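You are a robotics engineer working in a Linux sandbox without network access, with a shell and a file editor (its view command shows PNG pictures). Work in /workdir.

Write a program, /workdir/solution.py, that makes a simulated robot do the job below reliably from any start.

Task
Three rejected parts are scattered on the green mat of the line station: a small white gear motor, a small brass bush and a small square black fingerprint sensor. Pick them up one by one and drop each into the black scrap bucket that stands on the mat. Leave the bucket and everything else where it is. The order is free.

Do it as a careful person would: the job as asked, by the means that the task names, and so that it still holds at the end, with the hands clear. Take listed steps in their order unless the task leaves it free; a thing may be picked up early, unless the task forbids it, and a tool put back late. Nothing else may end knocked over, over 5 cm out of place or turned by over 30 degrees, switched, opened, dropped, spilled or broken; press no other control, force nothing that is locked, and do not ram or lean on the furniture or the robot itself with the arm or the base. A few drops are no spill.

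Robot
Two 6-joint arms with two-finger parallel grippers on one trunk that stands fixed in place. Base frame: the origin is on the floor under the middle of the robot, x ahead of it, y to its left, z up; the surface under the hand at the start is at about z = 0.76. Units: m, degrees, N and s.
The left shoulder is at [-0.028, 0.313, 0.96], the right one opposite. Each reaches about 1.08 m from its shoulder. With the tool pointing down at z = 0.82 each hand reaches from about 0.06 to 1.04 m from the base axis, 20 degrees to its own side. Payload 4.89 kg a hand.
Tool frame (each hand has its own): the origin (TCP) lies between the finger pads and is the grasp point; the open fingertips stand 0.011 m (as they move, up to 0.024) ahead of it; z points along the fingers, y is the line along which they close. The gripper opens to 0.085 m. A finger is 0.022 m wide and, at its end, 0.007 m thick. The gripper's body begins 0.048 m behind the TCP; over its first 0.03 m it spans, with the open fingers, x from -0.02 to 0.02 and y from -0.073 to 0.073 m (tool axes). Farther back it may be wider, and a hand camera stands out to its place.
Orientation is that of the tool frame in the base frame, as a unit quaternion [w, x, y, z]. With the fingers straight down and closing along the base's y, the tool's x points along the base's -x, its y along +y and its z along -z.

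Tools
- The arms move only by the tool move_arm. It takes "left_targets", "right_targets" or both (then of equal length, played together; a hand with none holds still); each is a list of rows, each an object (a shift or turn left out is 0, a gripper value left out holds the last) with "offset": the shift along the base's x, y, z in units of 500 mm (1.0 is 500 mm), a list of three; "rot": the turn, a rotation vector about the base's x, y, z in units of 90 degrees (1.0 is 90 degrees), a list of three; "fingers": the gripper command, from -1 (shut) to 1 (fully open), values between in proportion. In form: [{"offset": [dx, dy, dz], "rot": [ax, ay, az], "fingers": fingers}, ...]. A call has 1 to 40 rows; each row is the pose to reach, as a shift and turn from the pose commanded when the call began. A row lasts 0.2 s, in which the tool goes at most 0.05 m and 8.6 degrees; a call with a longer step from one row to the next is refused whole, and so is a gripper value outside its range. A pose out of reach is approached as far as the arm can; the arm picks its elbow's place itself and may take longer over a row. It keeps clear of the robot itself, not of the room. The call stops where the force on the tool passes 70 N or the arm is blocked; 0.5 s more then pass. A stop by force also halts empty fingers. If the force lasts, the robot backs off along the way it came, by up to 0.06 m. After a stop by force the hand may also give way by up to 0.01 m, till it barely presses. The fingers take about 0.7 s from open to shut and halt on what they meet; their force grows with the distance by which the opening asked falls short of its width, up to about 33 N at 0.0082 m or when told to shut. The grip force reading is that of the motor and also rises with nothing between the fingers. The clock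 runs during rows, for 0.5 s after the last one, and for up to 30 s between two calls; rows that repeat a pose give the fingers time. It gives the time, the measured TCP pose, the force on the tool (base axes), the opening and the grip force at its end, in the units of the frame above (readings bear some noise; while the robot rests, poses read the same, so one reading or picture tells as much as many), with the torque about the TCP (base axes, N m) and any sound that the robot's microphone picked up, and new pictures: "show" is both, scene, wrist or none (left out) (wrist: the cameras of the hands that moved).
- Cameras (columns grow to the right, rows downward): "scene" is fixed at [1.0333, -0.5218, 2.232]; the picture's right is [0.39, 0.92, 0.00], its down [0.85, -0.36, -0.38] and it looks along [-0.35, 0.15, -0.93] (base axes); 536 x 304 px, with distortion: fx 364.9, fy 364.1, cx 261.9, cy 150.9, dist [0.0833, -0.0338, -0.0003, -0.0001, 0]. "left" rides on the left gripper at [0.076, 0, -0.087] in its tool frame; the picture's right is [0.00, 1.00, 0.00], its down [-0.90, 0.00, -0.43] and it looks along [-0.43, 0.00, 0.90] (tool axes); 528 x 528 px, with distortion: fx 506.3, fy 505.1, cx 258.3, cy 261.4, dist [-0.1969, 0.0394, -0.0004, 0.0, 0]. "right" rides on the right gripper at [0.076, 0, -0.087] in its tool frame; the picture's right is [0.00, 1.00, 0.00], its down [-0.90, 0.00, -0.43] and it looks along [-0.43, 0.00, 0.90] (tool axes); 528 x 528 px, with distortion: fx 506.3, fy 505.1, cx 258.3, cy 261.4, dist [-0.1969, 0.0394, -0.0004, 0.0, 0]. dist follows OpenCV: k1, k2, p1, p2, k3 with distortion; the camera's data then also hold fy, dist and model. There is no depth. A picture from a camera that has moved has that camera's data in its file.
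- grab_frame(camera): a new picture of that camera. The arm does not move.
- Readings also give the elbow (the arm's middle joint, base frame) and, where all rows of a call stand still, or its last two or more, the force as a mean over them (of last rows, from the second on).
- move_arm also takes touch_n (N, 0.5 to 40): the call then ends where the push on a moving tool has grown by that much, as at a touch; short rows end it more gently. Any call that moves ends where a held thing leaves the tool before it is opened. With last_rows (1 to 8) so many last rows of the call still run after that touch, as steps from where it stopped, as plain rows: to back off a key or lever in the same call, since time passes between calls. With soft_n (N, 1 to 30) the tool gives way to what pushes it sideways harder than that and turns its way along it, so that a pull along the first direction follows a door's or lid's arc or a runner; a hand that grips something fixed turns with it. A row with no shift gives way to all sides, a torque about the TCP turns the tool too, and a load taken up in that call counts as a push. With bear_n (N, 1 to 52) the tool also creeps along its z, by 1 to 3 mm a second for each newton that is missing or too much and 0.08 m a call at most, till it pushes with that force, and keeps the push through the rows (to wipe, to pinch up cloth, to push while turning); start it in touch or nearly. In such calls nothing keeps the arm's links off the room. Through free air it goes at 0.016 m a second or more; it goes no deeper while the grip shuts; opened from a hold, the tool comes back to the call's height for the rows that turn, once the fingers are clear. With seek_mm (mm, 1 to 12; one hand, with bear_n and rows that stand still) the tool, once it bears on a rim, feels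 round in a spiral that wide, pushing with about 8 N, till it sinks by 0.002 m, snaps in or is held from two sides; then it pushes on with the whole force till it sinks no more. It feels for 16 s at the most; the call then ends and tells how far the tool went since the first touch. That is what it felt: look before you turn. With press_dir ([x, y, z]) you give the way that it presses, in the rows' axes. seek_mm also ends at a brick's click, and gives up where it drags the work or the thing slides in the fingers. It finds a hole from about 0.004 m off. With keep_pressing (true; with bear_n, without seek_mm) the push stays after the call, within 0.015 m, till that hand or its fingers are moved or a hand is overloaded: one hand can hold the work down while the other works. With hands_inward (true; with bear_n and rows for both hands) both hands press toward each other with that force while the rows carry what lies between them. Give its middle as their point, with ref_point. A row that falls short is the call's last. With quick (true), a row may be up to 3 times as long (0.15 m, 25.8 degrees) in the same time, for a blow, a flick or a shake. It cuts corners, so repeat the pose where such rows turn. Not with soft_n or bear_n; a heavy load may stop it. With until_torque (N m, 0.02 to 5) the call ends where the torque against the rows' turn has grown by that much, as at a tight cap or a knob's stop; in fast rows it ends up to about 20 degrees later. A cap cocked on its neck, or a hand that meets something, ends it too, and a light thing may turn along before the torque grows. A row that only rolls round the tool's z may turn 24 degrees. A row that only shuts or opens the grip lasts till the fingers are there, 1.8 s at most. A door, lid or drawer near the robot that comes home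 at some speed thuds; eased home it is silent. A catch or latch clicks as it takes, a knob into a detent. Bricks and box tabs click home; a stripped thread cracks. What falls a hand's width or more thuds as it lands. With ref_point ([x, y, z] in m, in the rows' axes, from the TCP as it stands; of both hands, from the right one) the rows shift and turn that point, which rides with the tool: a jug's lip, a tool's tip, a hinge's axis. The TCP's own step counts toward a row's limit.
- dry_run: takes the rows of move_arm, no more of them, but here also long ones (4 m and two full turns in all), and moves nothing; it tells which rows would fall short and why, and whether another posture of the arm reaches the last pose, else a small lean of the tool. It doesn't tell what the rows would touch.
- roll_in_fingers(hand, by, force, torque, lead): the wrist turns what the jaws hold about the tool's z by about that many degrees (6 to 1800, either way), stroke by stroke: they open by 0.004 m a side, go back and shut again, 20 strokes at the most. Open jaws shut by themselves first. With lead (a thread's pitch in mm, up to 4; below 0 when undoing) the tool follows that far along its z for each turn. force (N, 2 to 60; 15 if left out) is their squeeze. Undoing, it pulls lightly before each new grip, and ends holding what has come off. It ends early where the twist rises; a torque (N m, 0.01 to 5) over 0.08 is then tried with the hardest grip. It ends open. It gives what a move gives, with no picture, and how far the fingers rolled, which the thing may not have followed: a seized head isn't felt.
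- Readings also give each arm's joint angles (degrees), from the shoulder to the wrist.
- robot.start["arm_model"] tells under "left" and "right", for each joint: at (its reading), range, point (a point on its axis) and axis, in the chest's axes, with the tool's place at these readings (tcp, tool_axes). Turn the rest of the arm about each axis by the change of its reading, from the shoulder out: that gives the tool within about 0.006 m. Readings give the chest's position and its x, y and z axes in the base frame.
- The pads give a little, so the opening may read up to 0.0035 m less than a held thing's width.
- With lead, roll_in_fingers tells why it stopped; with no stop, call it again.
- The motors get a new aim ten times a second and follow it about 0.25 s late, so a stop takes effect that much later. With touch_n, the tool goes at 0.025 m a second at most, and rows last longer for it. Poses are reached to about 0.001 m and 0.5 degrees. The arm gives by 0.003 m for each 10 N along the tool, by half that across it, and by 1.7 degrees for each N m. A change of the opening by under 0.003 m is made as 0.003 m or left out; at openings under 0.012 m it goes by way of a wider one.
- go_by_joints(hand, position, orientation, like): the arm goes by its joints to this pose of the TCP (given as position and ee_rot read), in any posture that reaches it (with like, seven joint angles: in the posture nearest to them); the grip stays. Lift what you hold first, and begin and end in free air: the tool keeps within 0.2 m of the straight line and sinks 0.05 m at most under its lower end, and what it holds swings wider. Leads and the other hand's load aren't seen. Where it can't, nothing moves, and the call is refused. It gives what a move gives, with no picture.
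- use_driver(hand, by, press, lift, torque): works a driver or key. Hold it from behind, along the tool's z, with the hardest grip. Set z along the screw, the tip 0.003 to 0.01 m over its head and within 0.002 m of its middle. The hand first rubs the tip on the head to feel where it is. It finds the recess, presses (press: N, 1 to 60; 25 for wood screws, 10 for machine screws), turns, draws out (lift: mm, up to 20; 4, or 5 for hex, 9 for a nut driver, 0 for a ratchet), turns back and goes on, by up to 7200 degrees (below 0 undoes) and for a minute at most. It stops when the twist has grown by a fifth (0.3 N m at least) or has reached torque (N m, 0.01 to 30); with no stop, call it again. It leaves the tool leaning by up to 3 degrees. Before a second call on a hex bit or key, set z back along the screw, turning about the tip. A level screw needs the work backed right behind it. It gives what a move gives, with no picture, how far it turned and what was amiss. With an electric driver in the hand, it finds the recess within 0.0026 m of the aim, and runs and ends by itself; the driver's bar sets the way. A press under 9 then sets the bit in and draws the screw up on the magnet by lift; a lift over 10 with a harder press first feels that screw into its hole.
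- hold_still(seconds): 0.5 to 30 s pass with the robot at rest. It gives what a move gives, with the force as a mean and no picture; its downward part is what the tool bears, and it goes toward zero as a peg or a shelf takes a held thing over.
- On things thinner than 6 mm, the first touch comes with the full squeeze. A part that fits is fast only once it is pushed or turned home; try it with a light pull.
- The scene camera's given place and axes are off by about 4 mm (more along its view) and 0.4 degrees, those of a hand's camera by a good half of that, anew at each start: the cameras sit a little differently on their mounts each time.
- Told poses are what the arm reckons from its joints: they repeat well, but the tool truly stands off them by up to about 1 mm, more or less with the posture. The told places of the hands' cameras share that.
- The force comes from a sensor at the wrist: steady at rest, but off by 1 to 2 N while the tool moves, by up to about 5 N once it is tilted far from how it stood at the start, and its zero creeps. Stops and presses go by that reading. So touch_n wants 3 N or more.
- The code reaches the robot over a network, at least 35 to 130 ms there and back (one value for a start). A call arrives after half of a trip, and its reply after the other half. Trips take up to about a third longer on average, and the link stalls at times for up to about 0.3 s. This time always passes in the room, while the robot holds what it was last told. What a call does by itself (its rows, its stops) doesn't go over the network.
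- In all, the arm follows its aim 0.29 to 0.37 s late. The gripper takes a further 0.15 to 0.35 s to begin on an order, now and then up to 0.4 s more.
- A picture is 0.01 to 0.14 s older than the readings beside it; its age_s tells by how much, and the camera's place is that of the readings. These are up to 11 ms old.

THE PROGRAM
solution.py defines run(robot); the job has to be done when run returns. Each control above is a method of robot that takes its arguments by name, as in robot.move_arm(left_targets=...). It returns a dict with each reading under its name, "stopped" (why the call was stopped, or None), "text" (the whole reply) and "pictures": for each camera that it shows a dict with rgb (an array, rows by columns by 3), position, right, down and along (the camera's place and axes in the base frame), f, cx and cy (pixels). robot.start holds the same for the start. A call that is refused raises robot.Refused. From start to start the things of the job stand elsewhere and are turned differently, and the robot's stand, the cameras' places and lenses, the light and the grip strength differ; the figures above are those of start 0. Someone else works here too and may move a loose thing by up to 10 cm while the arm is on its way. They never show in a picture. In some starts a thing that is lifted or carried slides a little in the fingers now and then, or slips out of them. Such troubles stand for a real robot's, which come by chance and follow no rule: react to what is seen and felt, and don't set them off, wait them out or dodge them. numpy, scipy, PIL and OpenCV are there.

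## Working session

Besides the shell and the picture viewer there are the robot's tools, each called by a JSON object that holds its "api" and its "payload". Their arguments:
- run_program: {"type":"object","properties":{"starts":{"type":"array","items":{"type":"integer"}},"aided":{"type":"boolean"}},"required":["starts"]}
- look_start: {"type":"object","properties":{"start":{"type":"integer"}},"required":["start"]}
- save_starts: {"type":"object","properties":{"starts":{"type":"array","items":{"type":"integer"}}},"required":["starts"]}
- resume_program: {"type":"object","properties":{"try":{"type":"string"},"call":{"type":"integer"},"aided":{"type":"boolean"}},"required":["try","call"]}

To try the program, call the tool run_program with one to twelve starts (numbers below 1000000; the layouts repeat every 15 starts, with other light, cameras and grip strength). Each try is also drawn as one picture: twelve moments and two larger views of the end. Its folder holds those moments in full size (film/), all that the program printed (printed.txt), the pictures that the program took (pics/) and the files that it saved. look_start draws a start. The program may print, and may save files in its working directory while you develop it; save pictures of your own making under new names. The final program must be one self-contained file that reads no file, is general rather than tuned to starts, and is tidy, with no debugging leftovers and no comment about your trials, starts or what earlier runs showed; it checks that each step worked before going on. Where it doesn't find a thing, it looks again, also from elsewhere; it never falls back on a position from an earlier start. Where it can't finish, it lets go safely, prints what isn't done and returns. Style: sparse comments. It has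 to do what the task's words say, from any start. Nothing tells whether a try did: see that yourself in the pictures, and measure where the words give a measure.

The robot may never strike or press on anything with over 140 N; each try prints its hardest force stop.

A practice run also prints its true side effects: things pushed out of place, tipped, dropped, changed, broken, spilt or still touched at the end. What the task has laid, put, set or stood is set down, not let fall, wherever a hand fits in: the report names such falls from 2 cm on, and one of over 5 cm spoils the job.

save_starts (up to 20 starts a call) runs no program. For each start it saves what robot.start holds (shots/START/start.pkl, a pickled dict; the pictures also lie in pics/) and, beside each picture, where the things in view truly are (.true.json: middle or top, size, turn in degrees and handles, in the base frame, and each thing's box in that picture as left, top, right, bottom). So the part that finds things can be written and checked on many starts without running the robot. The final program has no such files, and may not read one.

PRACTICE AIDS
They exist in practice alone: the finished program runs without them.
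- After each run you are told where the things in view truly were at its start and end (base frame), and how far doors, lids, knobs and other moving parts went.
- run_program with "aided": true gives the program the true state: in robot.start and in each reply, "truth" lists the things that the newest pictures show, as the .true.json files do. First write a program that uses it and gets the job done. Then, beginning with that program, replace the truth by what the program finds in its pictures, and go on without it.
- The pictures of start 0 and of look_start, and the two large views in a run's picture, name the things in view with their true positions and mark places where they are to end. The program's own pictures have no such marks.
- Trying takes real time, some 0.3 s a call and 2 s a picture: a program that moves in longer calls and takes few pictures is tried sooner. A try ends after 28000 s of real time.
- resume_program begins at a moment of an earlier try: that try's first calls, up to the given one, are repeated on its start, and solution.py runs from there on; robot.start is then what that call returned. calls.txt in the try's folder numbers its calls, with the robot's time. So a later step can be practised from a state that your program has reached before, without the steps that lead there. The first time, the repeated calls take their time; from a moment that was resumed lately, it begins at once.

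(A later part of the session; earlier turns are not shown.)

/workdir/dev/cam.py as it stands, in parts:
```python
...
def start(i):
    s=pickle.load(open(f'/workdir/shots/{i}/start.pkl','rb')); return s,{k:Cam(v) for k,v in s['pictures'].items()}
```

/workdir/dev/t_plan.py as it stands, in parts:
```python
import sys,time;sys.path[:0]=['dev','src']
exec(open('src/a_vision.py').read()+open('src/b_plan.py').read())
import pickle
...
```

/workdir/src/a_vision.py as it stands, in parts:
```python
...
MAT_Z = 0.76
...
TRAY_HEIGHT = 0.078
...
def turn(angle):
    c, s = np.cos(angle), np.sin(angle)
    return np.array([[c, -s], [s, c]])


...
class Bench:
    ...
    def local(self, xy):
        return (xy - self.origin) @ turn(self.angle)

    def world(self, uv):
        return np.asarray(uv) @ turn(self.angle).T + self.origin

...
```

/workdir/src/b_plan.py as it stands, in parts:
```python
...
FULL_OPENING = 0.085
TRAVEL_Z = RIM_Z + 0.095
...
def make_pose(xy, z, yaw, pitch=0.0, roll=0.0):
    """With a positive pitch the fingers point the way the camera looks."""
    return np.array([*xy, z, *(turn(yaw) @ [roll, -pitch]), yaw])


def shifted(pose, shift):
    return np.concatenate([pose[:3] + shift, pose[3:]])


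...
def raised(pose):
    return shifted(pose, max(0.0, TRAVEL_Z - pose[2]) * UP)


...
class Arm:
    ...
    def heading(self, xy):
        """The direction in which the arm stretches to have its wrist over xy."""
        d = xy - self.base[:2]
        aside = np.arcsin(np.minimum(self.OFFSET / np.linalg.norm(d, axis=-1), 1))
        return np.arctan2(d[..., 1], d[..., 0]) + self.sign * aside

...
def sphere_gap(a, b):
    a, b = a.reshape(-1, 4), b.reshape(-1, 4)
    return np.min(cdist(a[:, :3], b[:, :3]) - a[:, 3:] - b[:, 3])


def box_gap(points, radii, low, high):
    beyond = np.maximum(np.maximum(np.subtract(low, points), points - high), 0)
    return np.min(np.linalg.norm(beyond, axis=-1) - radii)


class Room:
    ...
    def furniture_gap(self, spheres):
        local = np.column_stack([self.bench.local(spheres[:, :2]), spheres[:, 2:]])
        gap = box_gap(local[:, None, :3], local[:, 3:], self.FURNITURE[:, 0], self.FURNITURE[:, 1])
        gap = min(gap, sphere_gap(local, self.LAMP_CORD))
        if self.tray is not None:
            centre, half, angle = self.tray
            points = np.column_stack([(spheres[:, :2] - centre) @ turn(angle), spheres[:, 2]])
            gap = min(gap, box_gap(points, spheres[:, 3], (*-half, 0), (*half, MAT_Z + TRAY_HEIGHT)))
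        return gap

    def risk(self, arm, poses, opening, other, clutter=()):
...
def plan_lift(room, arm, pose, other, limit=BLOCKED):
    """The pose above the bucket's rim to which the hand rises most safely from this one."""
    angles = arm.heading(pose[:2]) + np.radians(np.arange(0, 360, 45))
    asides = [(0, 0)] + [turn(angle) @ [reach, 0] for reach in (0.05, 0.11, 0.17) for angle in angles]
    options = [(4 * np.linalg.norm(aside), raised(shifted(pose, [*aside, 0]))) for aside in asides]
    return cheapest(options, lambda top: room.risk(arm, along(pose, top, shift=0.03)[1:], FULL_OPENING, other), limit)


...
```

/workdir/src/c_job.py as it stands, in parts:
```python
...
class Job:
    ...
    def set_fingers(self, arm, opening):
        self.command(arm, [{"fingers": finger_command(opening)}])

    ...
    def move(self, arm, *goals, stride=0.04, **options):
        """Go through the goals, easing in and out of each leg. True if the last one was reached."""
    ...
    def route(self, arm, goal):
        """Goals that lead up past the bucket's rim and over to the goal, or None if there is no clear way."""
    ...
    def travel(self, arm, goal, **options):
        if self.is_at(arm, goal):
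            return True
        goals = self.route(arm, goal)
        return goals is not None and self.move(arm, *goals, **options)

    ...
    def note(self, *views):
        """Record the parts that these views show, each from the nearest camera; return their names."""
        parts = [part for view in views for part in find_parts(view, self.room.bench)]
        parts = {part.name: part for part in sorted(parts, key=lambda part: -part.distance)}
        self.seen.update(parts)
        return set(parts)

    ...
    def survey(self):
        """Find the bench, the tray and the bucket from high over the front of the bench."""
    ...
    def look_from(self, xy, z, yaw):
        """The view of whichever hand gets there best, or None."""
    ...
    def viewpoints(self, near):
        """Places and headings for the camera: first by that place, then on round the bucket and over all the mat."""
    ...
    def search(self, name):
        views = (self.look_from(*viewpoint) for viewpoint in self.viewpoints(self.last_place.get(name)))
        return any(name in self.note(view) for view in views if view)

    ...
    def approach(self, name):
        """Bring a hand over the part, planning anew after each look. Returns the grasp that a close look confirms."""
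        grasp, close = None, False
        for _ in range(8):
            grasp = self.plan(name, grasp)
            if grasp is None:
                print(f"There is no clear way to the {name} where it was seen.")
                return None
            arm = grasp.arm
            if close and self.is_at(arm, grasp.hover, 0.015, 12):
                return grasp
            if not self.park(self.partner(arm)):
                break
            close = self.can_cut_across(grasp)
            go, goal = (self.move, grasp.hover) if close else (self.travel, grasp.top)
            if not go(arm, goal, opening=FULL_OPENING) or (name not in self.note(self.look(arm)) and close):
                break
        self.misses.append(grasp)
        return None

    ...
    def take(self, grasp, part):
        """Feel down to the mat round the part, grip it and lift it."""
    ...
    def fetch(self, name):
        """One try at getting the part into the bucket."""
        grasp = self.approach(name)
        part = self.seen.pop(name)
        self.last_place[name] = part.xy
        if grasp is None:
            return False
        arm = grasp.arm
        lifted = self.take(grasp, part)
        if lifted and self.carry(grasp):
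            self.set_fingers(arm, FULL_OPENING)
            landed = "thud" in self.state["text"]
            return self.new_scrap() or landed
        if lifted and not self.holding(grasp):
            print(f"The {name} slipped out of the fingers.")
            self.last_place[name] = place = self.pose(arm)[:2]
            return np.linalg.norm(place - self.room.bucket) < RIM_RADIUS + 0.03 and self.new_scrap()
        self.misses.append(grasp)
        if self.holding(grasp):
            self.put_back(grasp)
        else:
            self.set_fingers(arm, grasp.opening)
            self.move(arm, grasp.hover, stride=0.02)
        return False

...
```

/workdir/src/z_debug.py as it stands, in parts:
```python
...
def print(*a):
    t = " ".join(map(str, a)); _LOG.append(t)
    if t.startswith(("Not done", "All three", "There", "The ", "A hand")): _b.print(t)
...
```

```bash
cd /workdir && ls src && wc -l solution.py && cat > dev/log.sh <<'E'
#!/bin/bash
grep -v "^ t=.*move_arm.*rows=[0-9]* .*F=[^S]*$" /workdir/runs/$1/log.txt | grep -v "as much as was asked" | cut -c1-190
E
chmod +x dev/log.sh; dev/log.sh 009_start14; echo ======; dev/log.sh 009_start5 | tail -32
```

```text
a_vision.py
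b_plan.py
c_job.py
z_debug.py
934 solution.py
note() -> fingerprint sensor [ 0.392 -0.527] err [ 0. -3.] a0 c0; gear motor [ 0.406 -0.185] err [ 1. -3.] a279 c0; brass bush [ 0.465 -0.055] err [-1. -3.] a0 c0
survey() -> [ 0.321 -0.006] 0.0 [ 0.542 -0.444] err [ 1. -3.]
plan(fingerprint sensor) -> right [ 0.391 -0.53   0.784] yaw 75 lean [ -0. -16.] w 0.021
look() -> #6 bucket [ 0.541 -0.443] err [ 0. -2.]
note() -> gear motor [ 0.408 -0.18 ] err [3. 2.] a279 c0; fingerprint sensor [ 0.393 -0.525] err [ 1. -1.] a0 c0
plan(fingerprint sensor) -> right [ 0.392 -0.528  0.784] yaw 75 lean [  0. -16.] w 0.021
look() -> #9 bucket [ 0.54  -0.443] err [-1. -2.]
note() -> fingerprint sensor [ 0.394 -0.523] err [2. 1.] a0 c53
plan(fingerprint sensor) -> right [ 0.393 -0.527  0.784] yaw 75 lean [  0. -16.] w 0.021
   TRUTH t=27.9 fingerprint sensor [0.394, -0.525, 0.766] -> [0.387, -0.551, 0.858] tilt 0
take() -> True
   TRUTH t=31.0 fingerprint sensor [0.387, -0.551, 0.858] -> [0.351, -0.587, 1.103] tilt 0
   TRUTH t=34.0 fingerprint sensor [0.351, -0.587, 1.103] -> [0.539, -0.447, 1.103] tilt 16
look() -> #13 bucket [ 0.54  -0.444] err [-1. -3.]
   TRUTH t=41.1 fingerprint sensor [0.539, -0.447, 1.103] -> [0.54, -0.448, 0.958] tilt 16
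carry() -> True
   TEXT heard: thud
   TRUTH t=43.0 fingerprint sensor [0.54, -0.448, 0.958] -> [0.521, -0.506, 0.77] tilt 0
look() -> #16 bucket [ 0.54  -0.444] err [-1. -3.]
new_scrap() -> True 112
fetch(fingerprint sensor) -> True
plan(brass bush) -> right [ 0.465 -0.055  0.782] yaw 75 lean [0. 0.] w 0.021
look() -> #19 bucket [ 0.539 -0.443] err [-2. -2.]
note() -> brass bush [ 0.468 -0.053] err [ 2. -1.] a0 c0
plan(brass bush) -> right [ 0.468 -0.053  0.782] yaw 75 lean [0. 0.] w 0.021
look() -> #22 bucket [ 0.539 -0.441] err [-2. -0.]
note() -> brass bush [ 0.468 -0.052] err [ 2. -0.] a0 c54
plan(brass bush) -> right [ 0.468 -0.052  0.782] yaw 75 lean [0. 0.] w 0.021
   TRUTH t=69.2 brass bush [0.468, -0.053, 0.768] -> [0.468, -0.052, 0.864] tilt 1
take() -> True
   TRUTH t=72.4 brass bush [0.468, -0.052, 0.864] -> [0.467, -0.052, 1.107] tilt 0
   TRUTH t=76.5 brass bush [0.467, -0.052, 1.107] -> [0.539, -0.441, 1.107] tilt 0
look() -> #26 bucket [ 0.539 -0.442] err [-2. -1.]
   TRUTH t=83.7 brass bush [0.539, -0.441, 1.107] -> [0.54, -0.441, 0.962] tilt 0
carry() -> True
   TEXT heard: thud
   TRUTH t=85.4 brass bush [0.54, -0.441, 0.962] -> [0.54, -0.441, 0.772] tilt 0
look() -> #29 bucket [ 0.539 -0.443] err [-2. -2.]
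new_scrap() -> True 431
fetch(brass bush) -> True
plan(gear motor) -> right [ 0.409 -0.192  0.78 ] yaw 99 lean [0. 0.] w 0.032
look() -> #32 bucket [ 0.539 -0.443] err [-2. -2.]
note() -> gear motor [ 0.406 -0.181] err [1. 1.] a279 c0
plan(gear motor) -> right [ 0.408 -0.193  0.78 ] yaw 99 lean [0. 0.] w 0.032
look() -> #35 bucket [ 0.538 -0.442] err [-3. -1.]
note() -> gear motor [ 0.406 -0.182] err [1. 0.] a279 c0
plan(gear motor) -> right [ 0.408 -0.194  0.78 ] yaw 99 lean [0. 0.] w 0.032
   TRUTH t=112.3 gear motor [0.406, -0.182, 0.771] -> [0.407, -0.182, 0.866] tilt 0
take() -> True
 t=115.0 move_arm right rows=12 [0.4077, -0.1934, 1.1255] open=0.0 F=[-0.1, -0.1, 0.1] {'heard': 'thud'} STOP stopped in row 12 (right hand): the held thing left the tool; the commanded pose
   TEXT heard: thud
   TRUTH t=115.0 gear motor [0.407, -0.182, 0.866] -> [0.36, -0.191, 0.773] tilt 175
carry() -> False
The gear motor slipped out of the fingers.
fetch(gear motor) -> False
look() -> #39 bucket [ 0.538 -0.443] err [-3. -2.]
note() -> gear motor [ 0.358 -0.195] err [-2. -4.] a116 c0
search(gear motor) -> True
plan(gear motor) -> right [ 0.353 -0.184  0.78 ] yaw -64 lean [0. 0.] w 0.032
look() -> #42 bucket [ 0.538 -0.442] err [-3. -1.]
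note() -> gear motor [ 0.359 -0.195] err [-1. -4.] a116 c0
plan(gear motor) -> right [ 0.354 -0.185  0.78 ] yaw -64 lean [0. 0.] w 0.032
   TRUTH t=137.3 gear motor [0.358, -0.191, 0.771] -> [0.358, -0.192, 0.864] tilt 178
take() -> True
   TRUTH t=140.4 gear motor [0.358, -0.192, 0.864] -> [0.358, -0.193, 1.109] tilt 178
   TRUTH t=143.9 gear motor [0.358, -0.193, 1.109] -> [0.542, -0.45, 1.109] tilt 179
look() -> #46 bucket [ 0.538 -0.443] err [-3. -2.]
   TRUTH t=151.1 gear motor [0.541, -0.449, 1.109] -> [0.541, -0.45, 0.964] tilt 179
carry() -> True
   TEXT heard: thud
   TRUTH t=152.6 gear motor [0.541, -0.45, 0.964] -> [0.51, -0.412, 0.796] tilt 90
look() -> #49 bucket [ 0.538 -0.443] err [-3. -2.]
new_scrap() -> True 568
fetch(gear motor) -> True
All three parts are in the scrap bucket.
======
take() -> True
   TRUTH t=66.9 brass bush [0.414, -0.166, 0.863] -> [0.415, -0.166, 1.105] tilt 0
   TRUTH t=70.0 brass bush [0.415, -0.166, 1.105] -> [0.552, -0.388, 1.105] tilt 8
look() -> #26 bucket [ 0.551 -0.388] err [ 2. -8.]
   TRUTH t=77.0 brass bush [0.552, -0.388, 1.105] -> [0.551, -0.387, 0.959] tilt 8
carry() -> True
   TEXT heard: thud
   TRUTH t=78.9 brass bush [0.551, -0.387, 0.959] -> [0.48, -0.426, 0.772] tilt 180
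look() -> #29 bucket [ 0.551 -0.389] err [ 2. -9.]
new_scrap() -> True 465
fetch(brass bush) -> True
plan(gear motor) -> left [ 0.753 -0.222  0.787] yaw -125 lean [13. -0.] w 0.032
look() -> #32 bucket [ 0.549 -0.386] err [ 0. -6.]
note() -> gear motor [ 0.766 -0.22 ] err [-2. -4.] a233 c0
plan(gear motor) -> left [ 0.755 -0.227  0.787] yaw -127 lean [13. -0.] w 0.032
look() -> #35 bucket [ 0.549 -0.384] err [ 0. -4.]
note() -> gear motor [ 0.766 -0.221] err [-2. -5.] a233 c0
plan(gear motor) -> left [ 0.755 -0.228  0.787] yaw -127 lean [13.  0.] w 0.032
   TRUTH t=107.2 gear motor [0.769, -0.217, 0.773] -> [0.751, -0.203, 0.862] tilt 9
take() -> True
   TRUTH t=110.3 gear motor [0.751, -0.203, 0.862] -> [0.733, -0.096, 1.1] tilt 14
   TRUTH t=113.8 gear motor [0.733, -0.096, 1.1] -> [0.548, -0.383, 1.095] tilt 37
look() -> #39 bucket [ 0.549 -0.383] err [-0. -3.]
   TRUTH t=118.4 gear motor [0.548, -0.383, 1.095] -> [0.548, -0.383, 1.01] tilt 37
carry() -> True
   TEXT heard: thud
   TRUTH t=120.1 gear motor [0.548, -0.383, 1.01] -> [0.586, -0.377, 0.78] tilt 90
   TRUTH t=129.5 fingerprint sensor [0.582, -0.376, 0.77] -> [0.625, -0.404, 0.77] tilt 0
look() -> #42 bucket [ 0.55  -0.385] err [ 1. -5.]
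new_scrap() -> True 1509
fetch(gear motor) -> True
All three parts are in the scrap bucket.
```

```bash
cd /workdir && dev/log.sh 009_start8 | head -40; grep -h "new_scrap\|not seen" runs/009_start*/log.txt
```

```text
note() -> brass bush [ 0.458 -0.162] err [4. 3.] a0 c0; gear motor [ 0.726 -0.469] err [3. 1.] a141 c130; fingerprint sensor [ 0.598 -0.811] err [4. 0.] a0 c0
survey() -> [0.325 0.002] 0.0 [ 0.429 -0.535] err [ 4. -0.]
plan(fingerprint sensor) -> right [ 0.598 -0.811  0.782] yaw -45 lean [0. 0.] w 0.021
look() -> #6 bucket [ 0.429 -0.537] err [ 4. -2.]
note() -> fingerprint sensor [ 0.596 -0.814] err [ 2. -3.] a0 c0
plan(fingerprint sensor) -> right [ 0.596 -0.814  0.782] yaw -45 lean [0. 0.] w 0.021
look() -> #9 bucket [ 0.429 -0.538] err [ 4. -3.]
note() -> fingerprint sensor [ 0.596 -0.815] err [ 2. -4.] a0 c0
plan(fingerprint sensor) -> right [ 0.596 -0.815  0.782] yaw -45 lean [0. 0.] w 0.021
   TRUTH t=19.7 fingerprint sensor [0.594, -0.811, 0.766] -> [0.57, -0.876, 0.766] tilt 0
   TRUTH t=19.7 fingerprint sensor [0.57, -0.876, 0.766] -> [0.56, -0.905, 0.766] tilt 0
The fingerprint sensor no longer lies where it was seen.
take() -> False
fetch(fingerprint sensor) -> False
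look() -> #13 bucket [ 0.429 -0.539] err [ 4. -4.]
note() -> fingerprint sensor [ 0.557 -0.902] err [-3.  3.] a0 c0
search(fingerprint sensor) -> True
plan(fingerprint sensor) -> right [ 0.557 -0.902  0.782] yaw -60 lean [0. 0.] w 0.021
look() -> #16 bucket [ 0.429 -0.54 ] err [ 4. -5.]
note() -> fingerprint sensor [ 0.562 -0.908] err [ 2. -3.] a0 c0
plan(fingerprint sensor) -> right [ 0.562 -0.908  0.782] yaw -60 lean [0. 0.] w 0.021
look() -> #19 bucket [ 0.429 -0.54 ] err [ 4. -5.]
note() -> fingerprint sensor [ 0.561 -0.909] err [ 1. -4.] a0 c0
plan(fingerprint sensor) -> right [ 0.561 -0.909  0.782] yaw -60 lean [0. 0.] w 0.021
   TRUTH t=54.1 fingerprint sensor [0.559, -0.906, 0.766] -> [0.559, -0.906, 0.863] tilt 1
take() -> True
   TRUTH t=57.3 fingerprint sensor [0.559, -0.906, 0.863] -> [0.559, -0.906, 1.105] tilt 0
   TRUTH t=61.5 fingerprint sensor [0.559, -0.906, 1.105] -> [0.427, -0.536, 1.104] tilt 0
look() -> #23 bucket [ 0.429 -0.54 ] err [ 4. -5.]
   TRUTH t=68.6 fingerprint sensor [0.427, -0.536, 1.104] -> [0.427, -0.536, 0.96] tilt 0
carry() -> True
   TEXT heard: thud
   TRUTH t=70.6 fingerprint sensor [0.427, -0.536, 0.96] -> [0.401, -0.56, 0.77] tilt 180
look() -> #26 bucket [ 0.429 -0.541] err [ 4. -6.]
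new_scrap() -> True 409
fetch(fingerprint sensor) -> True
plan(brass bush) -> right [ 0.458 -0.162  0.782] yaw 15 lean [0. 0.] w 0.021
look() -> #29 bucket [ 0.43  -0.541] err [ 5. -6.]
note() -> brass bush [ 0.457 -0.165] err [ 3. -0.] a0 c0
plan(brass bush) -> right [ 0.457 -0.165  0.782] yaw 15 lean [0. 0.] w 0.021
new_scrap() -> True 104
new_scrap() -> True 478
new_scrap() -> True 1626
new_scrap() -> True 112
new_scrap() -> True 431
new_scrap() -> True 568
new_scrap() -> True 142
new_scrap() -> True 465
new_scrap() -> True 1509
new_scrap() -> True 409
new_scrap() -> True 743
new_scrap() -> True 2450
```

```bash
cd /workdir && python3 - <<'E'
def edit(path,*pairs):
    s=open(path).read()
    for a,b in pairs:
        assert s.count(a)==1,a
        s=s.replace(a,b)
    open(path,'w').write(s)
edit('src/b_plan.py',
('''        gap = min(gap, sphere_gap(local, self.LAMP_CORD))
        if self.tray is not None:
            centre, half, angle = self.tray
            points = np.column_stack([(spheres[:, :2] - centre) @ turn(angle), spheres[:, 2]])
            gap = min(gap, box_gap(points, spheres[:, 3], (*-half, 0), (*half, MAT_Z + TRAY_HEIGHT)))
        return gap
''','''        return min(gap, sphere_gap(local, self.LAMP_CORD), self.tray_gap(spheres))

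    def tray_gap(self, spheres):
        if self.tray is None:
            return np.inf
        centre, half, angle = self.tray
        points = np.column_stack([(spheres[:, :2] - centre) @ turn(angle), spheres[:, 2]])
        return box_gap(points, spheres[:, 3], (*-half, 0), (*half, MAT_Z + TRAY_HEIGHT))

    def fall_cost(self, xy):
        """A part that fell here might bounce off the open front of the bench or land in the tray."""
        by_tray = max(0, 0.05 - self.tray_gap(np.array([[*xy, MAT_Z, 0]])))
        return 8 * max(0, 0.17 - self.bench.local(xy)[0]) + 12 * by_tray
'''),
('''    asides = [(0, 0)] + [turn(angle) @ [reach, 0] for reach in (0.05, 0.11, 0.17) for angle in angles]
    options = [(4 * np.linalg.norm(aside), raised(shifted(pose, [*aside, 0]))) for aside in asides]
''','''    asides = [(0, 0)] + [turn(angle) @ [reach, 0] for reach in (0.05, 0.11, 0.17) for angle in angles]
    options = [(4 * np.linalg.norm(aside) + room.fall_cost(pose[:2] + aside), raised(shifted(pose, [*aside, 0])))
               for aside in asides]
'''))
edit('src/c_job.py',
('''        self.last_place[name] = part.xy
        if grasp is None:
            return False
        arm = grasp.arm
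''','''        if grasp is None:
            self.last_place.pop(name, None)
            return False
        arm = grasp.arm
        self.last_place[name] = part.xy
'''))
E
cat > src/y_stress.py <<'E'


def _stress(self):
    self.survey(); room = self.room
    rng = np.random.default_rng(int(self.robot.start["pictures"]["scene"]["rgb"].sum()))
    for name in list(self.todo):
        if name not in self.seen and not self.search(name): continue
        g = self.approach(name); part = self.seen.pop(name)
        if g and self.take(g, part):
            arm = g.arm; self.move(arm, g.top)
            for _ in range(300):
                xy = room.bench.world(rng.uniform((0.16, -0.9), (0.46, -0.12)))
                pose = make_pose(xy, TRAVEL_Z, arm.heading(xy) + rng.uniform(-1, 1), rng.uniform(-.8, .8), rng.uniform(-.6, .6))
                if np.linalg.norm(xy - room.bucket) > 0.16 and room.fall_cost(xy) < .1 and self.route(arm, pose):
                    self.travel(arm, pose); break
            self.set_fingers(arm, FULL_OPENING); self.state = self.robot.hold_still(seconds=2)
        elif g:
            self.set_fingers(g.arm, g.opening); self.move(g.arm, g.hover)
    self.seen = {}; self.next_viewpoint = 0
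    print("TOUR")
    for vp in self.viewpoints(None):
        view = self.look_from(*vp)
        if view: self.note(view)
        else: print("viewpoint out of reach", np.round(vp[0], 2))
    print("TOUR END")
    self.survey = lambda: True
    _work(self)
_work, Job.work = Job.work, _stress
E
cat > build.sh <<'E'
#!/bin/bash
cd /workdir; cat src/a_vision.py src/b_plan.py src/c_job.py > solution.py
[ -n "$2" ] && cat src/y_$2.py >> solution.py
[ "$1" = dbg ] && cat src/z_debug.py >> solution.py
python3 -c "import ast;ast.parse(open('solution.py').read())" && wc -l solution.py
E
./build.sh dbg stress; python3 dev/t_plan.py | grep -v tray | grep -v "aside 0.00"
```

```text
971 solution.py
1 brass d 0.219 r w0.021 yaw -15 lean [-0. -8.] aside 0.17 gaps 0.033 0.110 drop 0.98 0 1.0s
1 finge d 0.213 r w0.021 yaw -60 lean [0. 8.] aside 0.11 gaps 0.040 0.172 drop 0.98 0 0.7s
2 gear  d 0.314 r w0.032 yaw -27 lean [  0. -16.] aside 0.17 gaps 0.042 0.047 drop 0.98 0 0.1s
2 brass d 0.233 r w0.021 yaw 15 lean [ -0. -16.] aside 0.17 gaps 0.041 0.161 drop 0.98 0 0.4s
2 finge d 0.359 r w0.021 yaw -60 lean [0. 0.] aside 0.05 gaps 0.083 0.169 drop 0.98 0 0.1s
3 brass d 0.302 r w0.021 yaw -15 lean [0. 0.] aside 0.17 gaps 0.039 0.169 drop 0.98 0 0.3s
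3 finge d 0.342 r w0.021 yaw -60 lean [0. 0.] aside 0.05 gaps 0.143 0.169 drop 0.98 0 0.2s
4 finge d 0.362 r w0.021 yaw -60 lean [0. 0.] aside 0.05 gaps 0.157 0.169 drop 0.98 0 0.2s
5 gear  d 0.274 l w0.032 yaw -128 lean [13. -0.] aside 0.11 gaps 0.035 0.019 drop 1.04 30 0.7s
5 brass d 0.246 r w0.021 yaw 15 lean [ 0. -8.] aside 0.11 gaps 0.033 0.149 drop 0.98 0 0.3s
5 finge d 0.292 r w0.021 yaw -45 lean [0. 0.] aside 0.05 gaps 0.089 0.169 drop 0.98 0 0.1s
6 gear  d 0.377 r w0.032 yaw 87 lean [0. 0.] aside 0.11 gaps 0.100 0.035 drop 0.98 0 0.1s
6 brass d 0.312 r w0.021 yaw 15 lean [0. 0.] aside 0.11 gaps 0.101 0.121 drop 0.98 0 0.2s
6 finge d 0.550 r w0.021 yaw -75 lean [0. 0.] aside 0.17 gaps 0.218 0.156 drop 0.98 0 0.3s
7 gear  d 0.486 r w0.032 yaw 66 lean [0. 0.] aside 0.05 gaps 0.150 0.026 drop 0.98 0 0.1s
7 finge d 0.321 r w0.021 yaw -60 lean [0. 0.] aside 0.17 gaps 0.075 0.169 drop 0.98 0 0.3s
8 brass d 0.371 r w0.021 yaw 15 lean [0. 0.] aside 0.05 gaps 0.025 0.102 drop 0.98 0 0.2s
9 finge d 0.514 r w0.021 yaw -75 lean [0. 0.] aside 0.17 gaps 0.253 0.076 drop 0.98 0 0.4s
10 finge d 0.421 r w0.021 yaw -60 lean [0. 0.] aside 0.05 gaps 0.213 0.169 drop 0.98 0 0.2s
11 brass d 0.362 r w0.021 yaw 30 lean [0. 0.] aside 0.11 gaps 0.115 0.103 drop 0.98 0 0.3s
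12 brass d 0.284 r w0.021 yaw 0 lean [0. 0.] aside 0.05 gaps 0.086 0.169 drop 0.98 0 0.2s
12 finge d 0.338 r w0.021 yaw -60 lean [0. 0.] aside 0.05 gaps 0.136 0.169 drop 0.98 0 0.2s
13 gear  d 0.247 l w0.032 yaw -75 lean [0. 0.] aside 0.11 gaps 0.029 0.034 drop 1.01 15 0.1s
14 gear  d 0.293 r w0.032 yaw 99 lean [0. 0.] aside 0.11 gaps 0.033 0.127 drop 0.98 0 0.1s
14 brass d 0.396 r w0.021 yaw 75 lean [0. 0.] aside 0.05 gaps 0.054 0.015 drop 0.98 0 0.2s
14 finge d 0.171 r w0.021 yaw 75 lean [  0. -16.] aside 0.11 gaps 0.020 0.181 drop 0.98 0 1.0s
```

{"api": "run_program", "payload": {"starts": [100,101,102,103,104,105,106,107], "aided": true}}

```text
start 100: the program ran to its end; ended at 409 s after 348 calls; force stops 0; side effects: bush on the floor; picture: runs/010_start100/film.png
truly, at the start (base frame, m): gear motor middle [0.565, -0.352, 0.771], turned 42.0 degrees; scrap bin middle [0.755, -0.471, 0.895], turned -172.0 degrees; brass bush middle [0.715, -0.304, 0.768], turned -178.0 degrees; fingerprint sensor middle [0.419, -0.725, 0.766], turned -121.0 degrees
truly, at the end (base frame, m): gear motor middle [0.812, -0.454, 0.775], turned -35.0 degrees; scrap bin middle [0.755, -0.471, 0.895], turned -172.0 degrees; fingerprint sensor middle [0.698, -0.455, 0.77], turned -1.0 degrees
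Not done: brass bush
fetch failed: 0 other stops: 0

start 101: the program ran to its end; ended at 651 s after 490 calls; force stops 0; side effects: none; picture: runs/010_start101/film.png
truly, at the start (base frame, m): gear motor middle [0.546, -0.019, 0.771], turned 157.0 degrees; scrap bin middle [0.725, -0.338, 0.895], turned -82.0 degrees; brass bush middle [0.441, -0.114, 0.768], turned -48.0 degrees; fingerprint sensor middle [0.639, -0.721, 0.766], turned 38.0 degrees
truly, at the end (base frame, m): 
The brass bush no longer lies where it was seen.
There is no clear way to the fingerprint sensor where it was seen.
There is no clear way to the fingerprint sensor where it was seen.
There is no clear way to the fingerprint sensor where it was seen.
There is no clear way to the fingerprint sensor where it was seen.
There is no clear way to the gear motor where it was seen.
There is no clear way to the gear motor where it was seen.
There is no clear way to the gear motor where it was seen.
There is no clear way to the gear motor where it was seen.
There is no clear way to the fingerprint sensor where it was seen.
There is no clear way to the fingerprint sensor where it was seen.
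There is no clear way to the fingerprint sensor where it was seen.
There is no clear way to the fingerprint sensor where it was seen.
There is no clear way to the gear motor where it was seen.
There is no clear way to the gear motor where it was seen.
There is no clear way to the gear motor where it was seen.
There is no clear way to the gear motor where it was seen.
There is no clear way to the fingerprint sensor where it was seen.
There is no clear way to the fingerprint sensor where it was seen.
There is no clear way to the fingerprint sensor where it was seen.
There is no clear way to the fingerprint sensor where it was seen.
There is no clear way to the gear motor where it was seen.
There is no clear way to the gear motor where it was seen.
There is no clear way to the gear motor where it was seen.
There is no clear way to the gear motor where it was seen.
Not done: fingerprint sensor, gear motor
fetch failed: 24 other stops: 0

start 102: the program ran to its end; ended at 458 s after 369 calls; force stops 0; side effects: none; picture: runs/010_start102/film.png
truly, at the start (base frame, m): gear motor middle [0.649, -0.16, 0.771], turned -4.0 degrees; scrap bin middle [0.654, -0.483, 0.895], turned -136.0 degrees; brass bush middle [0.414, -0.331, 0.768], turned -98.0 degrees; fingerprint sensor middle [0.441, -0.745, 0.766], turned 130.0 degrees
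truly, at the end (base frame, m): gear motor middle [0.662, -1.003, 0.771], turned 51.0 degrees; scrap bin middle [0.654, -0.483, 0.895], turned -136.0 degrees; brass bush middle [0.656, -0.478, 0.772], turned -39.0 degrees; fingerprint sensor middle [0.617, -0.477, 0.77], turned 85.0 degrees
Not done: gear motor
fetch failed: 0 other stops: 0

start 103: the program ran to its end; ended at 304 s after 216 calls; force stops 0; side effects: none; picture: runs/010_start103/film.png
truly, at the start (base frame, m): gear motor middle [0.377, -0.051, 0.771], turned 15.0 degrees; scrap bin middle [0.509, -0.26, 0.895], turned -69.0 degrees; brass bush middle [0.611, -0.003, 0.768], turned -69.0 degrees; fingerprint sensor middle [0.63, -0.449, 0.766], turned 29.0 degrees
truly, at the end (base frame, m): gear motor middle [0.493, -0.298, 0.775], turned 93.0 degrees; scrap bin middle [0.509, -0.26, 0.895], turned -69.0 degrees; brass bush middle [0.482, -0.336, 0.772], turned -79.0 degrees; fingerprint sensor middle [0.427, -0.257, 0.77], turned 162.0 degrees
All three parts are in the scrap bucket.
fetch failed: 0 other stops: 0

start 104: the program ran to its end; ended at 554 s after 420 calls; force stops 0; side effects: none; picture: runs/010_start104/film.png
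truly, at the start (base frame, m): gear motor middle [0.405, -0.182, 0.771], turned 9.0 degrees; scrap bin middle [0.541, -0.441, 0.895], turned -91.0 degrees; brass bush middle [0.466, -0.052, 0.768], turned -160.0 degrees; fingerprint sensor middle [0.392, -0.524, 0.766], turned -84.0 degrees
truly, at the end (base frame, m): gear motor middle [0.56, -0.419, 0.78], turned 8.0 degrees; scrap bin middle [0.541, -0.441, 0.895], turned -91.0 degrees; brass bush middle [0.75, -0.197, 0.768], turned 141.0 degrees; fingerprint sensor middle [0.597, -0.48, 0.77], turned 71.0 degrees
There is no clear way to the brass bush where it was seen.
There is no clear way to the brass bush where it was seen.
There is no clear way to the brass bush where it was seen.
There is no clear way to the brass bush where it was seen.
There is no clear way to the brass bush where it was seen.
There is no clear way to the brass bush where it was seen.
There is no clear way to the brass bush where it was seen.
There is no clear way to the brass bush where it was seen.
There is no clear way to the brass bush where it was seen.
There is no clear way to the brass bush where it was seen.
There is no clear way to the brass bush where it was seen.
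There is no clear way to the brass bush where it was seen.
Not done: brass bush
fetch failed: 14 other stops: 0

start 105: the program ran to its end; ended at 336 s after 236 calls; force stops 0; side effects: none; picture: runs/010_start105/film.png
truly, at the start (base frame, m): gear motor middle [0.573, -0.024, 0.771], turned 172.0 degrees; scrap bin middle [0.786, -0.401, 0.895], turned 80.0 degrees; brass bush middle [0.471, -0.403, 0.768], turned -132.0 degrees; fingerprint sensor middle [0.605, -0.629, 0.766], turned -73.0 degrees
truly, at the end (base frame, m): gear motor middle [0.797, -0.441, 0.775], turned 177.0 degrees; scrap bin middle [0.786, -0.401, 0.895], turned 80.0 degrees; brass bush middle [0.748, -0.442, 0.772], turned 60.0 degrees; fingerprint sensor middle [0.83, -0.363, 0.77], turned -31.0 degrees
The brass bush slipped out of the fingers.
The brass bush slipped out of the fingers.
All three parts are in the scrap bucket.
fetch failed: 2 other stops: 5

start 106: the program ran to its end; ended at 401 s after 282 calls; force stops 0; side effects: none; picture: runs/010_start106/film.png
truly, at the start (base frame, m): gear motor middle [0.499, 0.0, 0.771], turned 92.0 degrees; scrap bin middle [0.494, -0.28, 0.895], turned -85.0 degrees; brass bush middle [0.332, -0.132, 0.768], turned -121.0 degrees; fingerprint sensor middle [0.391, -0.466, 0.766], turned -141.0 degrees
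truly, at the end (base frame, m): gear motor middle [0.453, -0.298, 0.775], turned -113.0 degrees; scrap bin middle [0.494, -0.28, 0.895], turned -85.0 degrees; brass bush middle [0.515, -0.22, 0.775], turned 96.0 degrees; fingerprint sensor middle [0.545, -0.292, 0.77], turned -111.0 degrees
The fingerprint sensor slipped out of the fingers.
The fingerprint sensor slipped out of the fingers.
The brass bush slipped out of the fingers.
All three parts are in the scrap bucket.
fetch failed: 3 other stops: 4

start 107: the program ran to its end; ended at 734 s after 470 calls; force stops 0; side effects: none; picture: runs/010_start107/film.png
truly, at the start (base frame, m): gear motor middle [0.369, -0.081, 0.771], turned -117.0 degrees; scrap bin middle [0.467, -0.379, 0.895], turned -8.0 degrees; brass bush middle [0.354, -0.175, 0.768], turned 114.0 degrees; fingerprint sensor middle [0.443, -0.737, 0.766], turned 147.0 degrees
truly, at the end (base frame, m): gear motor middle [0.484, -0.344, 0.78], turned -149.0 degrees; scrap bin middle [0.467, -0.379, 0.895], turned -7.0 degrees; brass bush middle [0.448, -0.264, 0.771], turned 74.0 degrees; fingerprint sensor middle [0.482, -0.393, 0.77], turned 146.0 degrees
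Not done: brass bush
fetch failed: 12 other stops: 2
```

```bash
cd /workdir && for s in 100 101 102 103 104 105 106 107; do echo "== $s"; grep -E "survey|out of reach|TRUTH.* 0\.7[67][0-9]\] tilt|TOUR|STOP" runs/010_start$s/log.txt | grep -v "as much as" | cut -c1-170 | head -22; done
```

```text
== 100
survey() -> [0.323 0.048] 0.0 [ 0.757 -0.468] err [2. 3.]
   TRUTH t=37.0 fingerprint sensor [0.638, -0.103, 1.109] -> [0.783, -0.219, 0.766] tilt 180
   TRUTH t=68.8 brass bush [0.761, -0.802, 1.11] -> [0.408, -0.219, 0.771] tilt 90
   TRUTH t=99.0 gear motor [0.542, -0.546, 1.117] -> [0.536, -0.481, 0.776] tilt 90
TOUR
viewpoint out of reach [ 0.76 -0.68]
viewpoint out of reach [ 0.94 -0.58]
viewpoint out of reach [ 0.94 -0.37]
TOUR END
   TRUTH t=288.2 gear motor [0.748, -0.465, 0.972] -> [0.812, -0.454, 0.775] tilt 0
== 101
survey() -> [0.369 0.048] 0.0 [ 0.719 -0.339] err [-6. -1.]
   TRUTH t=61.9 brass bush [0.441, -0.114, 0.768] -> [0.465, -0.162, 0.768] tilt 0
TOUR
viewpoint out of reach [ 0.91 -0.44]
viewpoint out of reach [ 0.91 -0.23]
   TRUTH t=99.3 gear motor [0.546, -0.019, 0.771] -> [0.838, -0.076, 0.774] tilt 180
TOUR END
== 102
survey() -> [0.321 0.05 ] 0.0 [ 0.653 -0.484] err [-1. -1.]
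   TRUTH t=36.9 fingerprint sensor [0.529, -0.747, 1.108] -> [0.474, -0.746, 0.766] tilt 180
   TRUTH t=69.4 brass bush [0.491, -0.547, 1.113] -> [0.447, -0.505, 0.768] tilt 0
   TRUTH t=101.5 gear motor [0.66, -0.806, 1.115] -> [0.663, -1.003, 0.771] tilt 174
TOUR
viewpoint out of reach [ 0.84 -0.58]
viewpoint out of reach [ 0.84 -0.37]
TOUR END
   TRUTH t=249.7 brass bush [0.655, -0.48, 0.962] -> [0.656, -0.478, 0.772] tilt 0
== 103
survey() -> [0.319 0.044] 0.0 [ 0.507 -0.259] err [-2.  1.]
TOUR
TOUR END
   TRUTH t=199.1 gear motor [0.377, -0.051, 0.771] -> [0.835, -0.463, 0.771] tilt 180
   TRUTH t=199.1 brass bush [0.611, -0.003, 0.768] -> [0.685, -0.311, 0.768] tilt 0
   TRUTH t=199.1 fingerprint sensor [0.662, -0.803, 1.106] -> [0.861, -0.853, 0.766] tilt 180
   TRUTH t=256.9 brass bush [0.507, -0.261, 0.96] -> [0.482, -0.336, 0.772] tilt 0
   TRUTH t=296.0 gear motor [0.511, -0.247, 0.966] -> [0.493, -0.298, 0.775] tilt 0
== 104
survey() -> [ 0.321 -0.006] 0.0 [ 0.542 -0.441] err [ 1. -0.]
   TRUTH t=40.5 fingerprint sensor [0.504, -0.811, 1.109] -> [0.465, -0.977, 0.766] tilt 0
   TRUTH t=74.4 brass bush [0.697, -0.248, 1.106] -> [0.75, -0.197, 0.768] tilt 0
   TRUTH t=104.6 gear motor [0.701, -0.26, 1.108] -> [0.432, -0.352, 0.771] tilt 180
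TOUR
TOUR END
== 105
survey() -> [0.327 0.049] -0.5 [ 0.781 -0.405] err [-5. -4.]
 t=29.9 move_arm right rows=10 [0.6046, -0.6299, 0.9697] open=0.0 F=[-0.1, 0.3, -0.4] {'heard': 'thud'} STOP stopped in row 4 (right hand): the held thing left the tool; 
   TRUTH t=29.9 fingerprint sensor [0.605, -0.63, 0.862] -> [0.605, -0.63, 0.766] tilt 0
 t=59.4 move_arm right rows=8 [0.4704, -0.4034, 0.8729] open=0.0 F=[-0.1, 0.1, -0.2]  STOP stopped in row 6 (right hand): the held thing left the tool; the commanded pose
   TRUTH t=59.4 brass bush [0.471, -0.403, 0.768] -> [0.47, -0.407, 0.768] tilt 0
 t=91.2 move_arm right rows=15 [0.5657, -0.4871, 1.1248] open=0.0 F=[-0.4, 0.2, 1.0] {'heard': 'thud'} STOP stopped in row 15 (right hand): the held thing left the tool; 
   TRUTH t=91.2 gear motor [0.573, -0.025, 1.111] -> [0.514, -0.573, 0.774] tilt 10
   TRUTH t=93.1 gear motor [0.514, -0.573, 0.774] -> [0.509, -0.581, 0.771] tilt 0
TOUR
viewpoint out of reach [ 0.97 -0.51]
viewpoint out of reach [ 0.97 -0.3 ]
TOUR END
 t=231.2 move_arm right rows=12 [0.4706, -0.4082, 1.1258] open=0.0 F=[0.4, -0.6, 0.0] {'heard': 'thud'} STOP stopped in row 12 (right hand): the held thing left the tool;
   TRUTH t=231.2 brass bush [0.471, -0.408, 0.864] -> [0.472, -0.409, 0.768] tilt 0
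 t=252.5 move_arm right rows=12 [0.4724, -0.4089, 0.9841] open=0.0 F=[-0.1, -0.2, 0.1] {'heard': 'thud'} STOP stopped in row 5 (right hand): the held thing left the tool;
   TRUTH t=252.5 brass bush [0.472, -0.409, 0.863] -> [0.474, -0.41, 0.768] tilt 0
   TRUTH t=288.7 brass bush [0.79, -0.402, 0.959] -> [0.75, -0.442, 0.772] tilt 180
   TRUTH t=328.2 gear motor [0.778, -0.398, 0.965] -> [0.797, -0.441, 0.775] tilt 0
== 106
survey() -> [0.319 0.046] 0.0 [ 0.492 -0.281] err [-2. -1.]
   TRUTH t=35.8 fingerprint sensor [0.71, -0.447, 1.109] -> [0.722, -0.368, 0.766] tilt 180
   TRUTH t=70.5 brass bush [0.555, -0.797, 1.107] -> [0.573, -0.818, 0.768] tilt 0
 t=94.5 move_arm left rows=8 [0.4984, -0.0023, 0.864] open=0.0408 F=[0.2, 0.3, -0.7]  STOP stopped in row 7 (left hand): the held thing left the tool; the commanded pose 
   TRUTH t=94.5 gear motor [0.499, 0.001, 0.771] -> [0.499, -0.012, 0.771] tilt 0
TOUR
TOUR END
 t=196.9 move_arm right rows=12 [0.747, -0.3828, 1.0649] open=0.0 F=[0.2, 0.9, 0.6] {'heard': 'thud'} STOP stopped in row 8 (right hand): the held thing left the tool; th
   TRUTH t=223.2 fingerprint sensor [0.746, -0.383, 0.857] -> [0.747, -0.386, 0.766] tilt 180
 t=230.5 move_arm right rows=13 [0.6388, -0.3401, 1.1247] open=0.0 F=[0.4, 0.2, 0.1] {'heard': 'thud'} STOP stopped in row 6 (right hand): the held thing left the tool; t
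   TRUTH t=230.5 fingerprint sensor [0.762, -0.39, 1.102] -> [0.681, -0.361, 0.766] tilt 180
 t=298.9 move_arm right rows=12 [0.5716, -0.8173, 0.9972] open=0.0 F=[-0.4, -0.1, -0.1] {'heard': 'thud'} STOP stopped in row 6 (right hand): the held thing left the tool
   TRUTH t=298.9 brass bush [0.573, -0.819, 0.863] -> [0.573, -0.82, 0.768] tilt 0
   TRUTH t=346.0 brass bush [0.494, -0.283, 0.962] -> [0.509, -0.284, 0.775] tilt 90
   TRUTH t=386.7 gear motor [0.49, -0.281, 1.002] -> [0.453, -0.298, 0.775] tilt 180
   TRUTH t=386.7 brass bush [0.509, -0.284, 0.775] -> [0.518, -0.244, 0.775] tilt 90
   TRUTH t=391.6 brass bush [0.518, -0.244, 0.775] -> [0.515, -0.22, 0.775] tilt 90
== 107
survey() -> [0.323 0.049] -0.5 [ 0.466 -0.378] err [-1.  1.]
   TRUTH t=34.3 fingerprint sensor [0.499, -0.815, 1.103] -> [0.457, -0.807, 0.766] tilt 0
   TRUTH t=65.0 brass bush [0.589, -0.243, 1.109] -> [0.448, -0.264, 0.771] tilt 90
 t=86.0 move_arm right rows=8 [0.3336, -0.06, 0.8641] open=0.0 F=[0.2, -0.1, -0.6]  STOP stopped in row 6 (right hand): the held thing left the tool; the commanded pose i
   TRUTH t=86.0 gear motor [0.37, -0.079, 0.771] -> [0.354, -0.073, 0.771] tilt 0
TOUR
TOUR END
 t=568.0 move_arm left rows=16 [0.4529, -0.2403, 0.797] open=0.0436 F=[0.9, -0.2, 0.5]  STOP stopped in row 16 (left hand): the arm was blocked (forearm on something outs
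```

```bash
cd /workdir && dev/log.sh 010_start107 | sed -n '/TOUR END/,$p' | grep -v "^look\|^note() -> $" | cut -c1-150 | head -70; dev/log.sh 010_start101 | sed -n '/TOUR END/,$p' | grep -v "^look\|^note() -> $" | head -12
```

```text
TOUR END
plan(fingerprint sensor) -> right [ 0.454 -0.804  0.782] yaw -60 lean [0. 0.] w 0.021
note() -> fingerprint sensor [ 0.457 -0.802] err [-0.  5.] a0 c0
plan(fingerprint sensor) -> right [ 0.457 -0.802  0.782] yaw -60 lean [0. 0.] w 0.021
note() -> fingerprint sensor [ 0.458 -0.804] err [1. 3.] a0 c0
plan(fingerprint sensor) -> right [ 0.458 -0.804  0.782] yaw -60 lean [0. 0.] w 0.021
   TRUTH t=185.8 fingerprint sensor [0.459, -0.805, 0.766] -> [0.459, -0.805, 0.862] tilt 0
take() -> True
   TRUTH t=188.9 fingerprint sensor [0.459, -0.805, 0.862] -> [0.509, -0.817, 1.105] tilt 0
   TRUTH t=193.1 fingerprint sensor [0.509, -0.817, 1.105] -> [0.466, -0.38, 1.105] tilt 1
   TRUTH t=200.1 fingerprint sensor [0.466, -0.38, 1.105] -> [0.468, -0.381, 0.959] tilt 0
carry() -> True
   TEXT heard: thud
   TRUTH t=202.0 fingerprint sensor [0.468, -0.381, 0.959] -> [0.468, -0.381, 0.77] tilt 0
new_scrap() -> True 388
fetch(fingerprint sensor) -> True
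plan(brass bush) -> left [ 0.451 -0.249  0.784] yaw -90 lean [  0. -32.] w 0.021
plan(brass bush) -> left [ 0.451 -0.249  0.784] yaw -90 lean [  0. -32.] w 0.021
note() -> fingerprint sensor [ 0.381 -0.274] err [-87. 107.] a0 c896
fetch(brass bush) -> False
note() -> brass bush [ 0.452 -0.267] err [ 4. -3.] a0 c325
search(brass bush) -> True
plan(brass bush) -> left [ 0.448 -0.251  0.784] yaw -75 lean [ -0. -40.] w 0.021
plan(brass bush) -> left [ 0.448 -0.251  0.784] yaw -75 lean [ -0. -40.] w 0.021
fetch(brass bush) -> False
note() -> brass bush [ 0.447 -0.265] err [-1. -1.] a0 c339
search(brass bush) -> True
plan(brass bush) -> left [ 0.443 -0.251  0.784] yaw -75 lean [  0. -32.] w 0.021
plan(brass bush) -> left [ 0.443 -0.251  0.784] yaw -75 lean [  0. -32.] w 0.021
fetch(brass bush) -> False
note() -> gear motor [ 0.354 -0.074] err [ 0. -1.] a153 c0
note() -> brass bush [ 0.453 -0.263] err [5. 1.] a0 c273
search(brass bush) -> True
plan(brass bush) -> left [ 0.456 -0.244  0.785] yaw 90 lean [ 8. 50.] w 0.021
note() -> brass bush [ 0.448 -0.263] err [-0.  1.] a0 c268
plan(brass bush) -> left [ 0.451 -0.244  0.785] yaw 90 lean [ 8. 50.] w 0.021
note() -> fingerprint sensor [ 0.354 -0.353] err [-114.   28.] a0 c1568
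fetch(brass bush) -> False
plan(gear motor) -> right [ 0.342 -0.068  0.782] yaw -27 lean [ 0. -8.] w 0.032
note() -> brass bush [ 0.448 -0.263] err [0. 1.] a0 c372
plan(gear motor) -> right [ 0.342 -0.068  0.782] yaw -27 lean [ 0. -8.] w 0.032
note() -> gear motor [ 0.353 -0.07 ] err [-1.  3.] a156 c0
plan(gear motor) -> right [ 0.34  -0.065  0.782] yaw -24 lean [ 0. -8.] w 0.032
   TRUTH t=368.2 gear motor [0.355, -0.071, 0.771] -> [0.343, -0.065, 0.865] tilt 0
take() -> True
   TRUTH t=371.5 gear motor [0.343, -0.065, 0.865] -> [0.51, -0.092, 1.11] tilt 0
   TRUTH t=374.7 gear motor [0.51, -0.092, 1.11] -> [0.478, -0.384, 1.107] tilt 8
   TRUTH t=381.7 gear motor [0.478, -0.384, 1.107] -> [0.478, -0.384, 0.962] tilt 8
carry() -> True
   TEXT heard: thud
   TRUTH t=383.3 gear motor [0.478, -0.384, 0.962] -> [0.484, -0.344, 0.78] tilt 90
   TRUTH t=383.3 fingerprint sensor [0.468, -0.381, 0.77] -> [0.482, -0.393, 0.77] tilt 0
new_scrap() -> True 1349
fetch(gear motor) -> True
plan(brass bush) -> left [ 0.448 -0.248  0.784] yaw -90 lean [  0. -32.] w 0.021
plan(brass bush) -> left [ 0.448 -0.248  0.784] yaw -90 lean [  0. -32.] w 0.021
note() -> fingerprint sensor [ 0.377 -0.275] err [-105.  118.] a0 c943
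fetch(brass bush) -> False
note() -> brass bush [ 0.451 -0.263] err [3. 1.] a0 c392
search(brass bush) -> True
plan(brass bush) -> left [ 0.454 -0.244  0.785] yaw 90 lean [ 8. 50.] w 0.021
note() -> brass bush [ 0.448 -0.263] err [-0.  1.] a0 c275
plan(brass bush) -> left [ 0.451 -0.244  0.785] yaw 90 lean [ 8. 50.] w 0.021
note() -> fingerprint sensor [ 0.354 -0.355] err [-128.   38.] a0 c1562
fetch(brass bush) -> False
note() -> brass bush [ 0.453 -0.268] err [ 5. -4.] a0 c330
search(brass bush) -> True
plan(brass bush) -> left [ 0.453 -0.251  0.784] yaw -90 lean [ -0. -40.] w 0.021
plan(brass bush) -> left [ 0.453 -0.251  0.784] yaw -90 lean [ -0. -40.] w 0.021
fetch(brass bush) -> False
TOUR END
plan(fingerprint sensor) -> left [0.703 0.021 0.787] yaw -75 lean [8. 8.] w 0.021
note() -> gear motor [ 0.842 -0.078] err [ 4. -2.] a-147 c0; fingerprint sensor [0.709 0.032] err [126. 155.] a0 c0
plan(fingerprint sensor) -> right [0.709 0.025 0.782] yaw 90 lean [0. 0.] w 0.021
note() -> gear motor [0.716 0.035] err [-122.  111.] a-174 c19
plan(fingerprint sensor) -> right [0.709 0.025 0.782] yaw 90 lean [0. 0.] w 0.021
note() -> fingerprint sensor [0.71  0.029] err [127. 152.] a0 c112
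plan(fingerprint sensor) -> None
There is no clear way to the fingerprint sensor where it was seen.
fetch(fingerprint sensor) -> False
note() -> gear motor [ 0.839 -0.074] err [1. 2.] a-143 c0
note() -> gear motor [ 0.843 -0.073] err [5. 3.] a-148 c0; brass bush [ 0.464 -0.16 ] err [-1.  2.] a0 c0; fingerprint sensor [0.704 0.035] err [121. 158.] a0 c0
```

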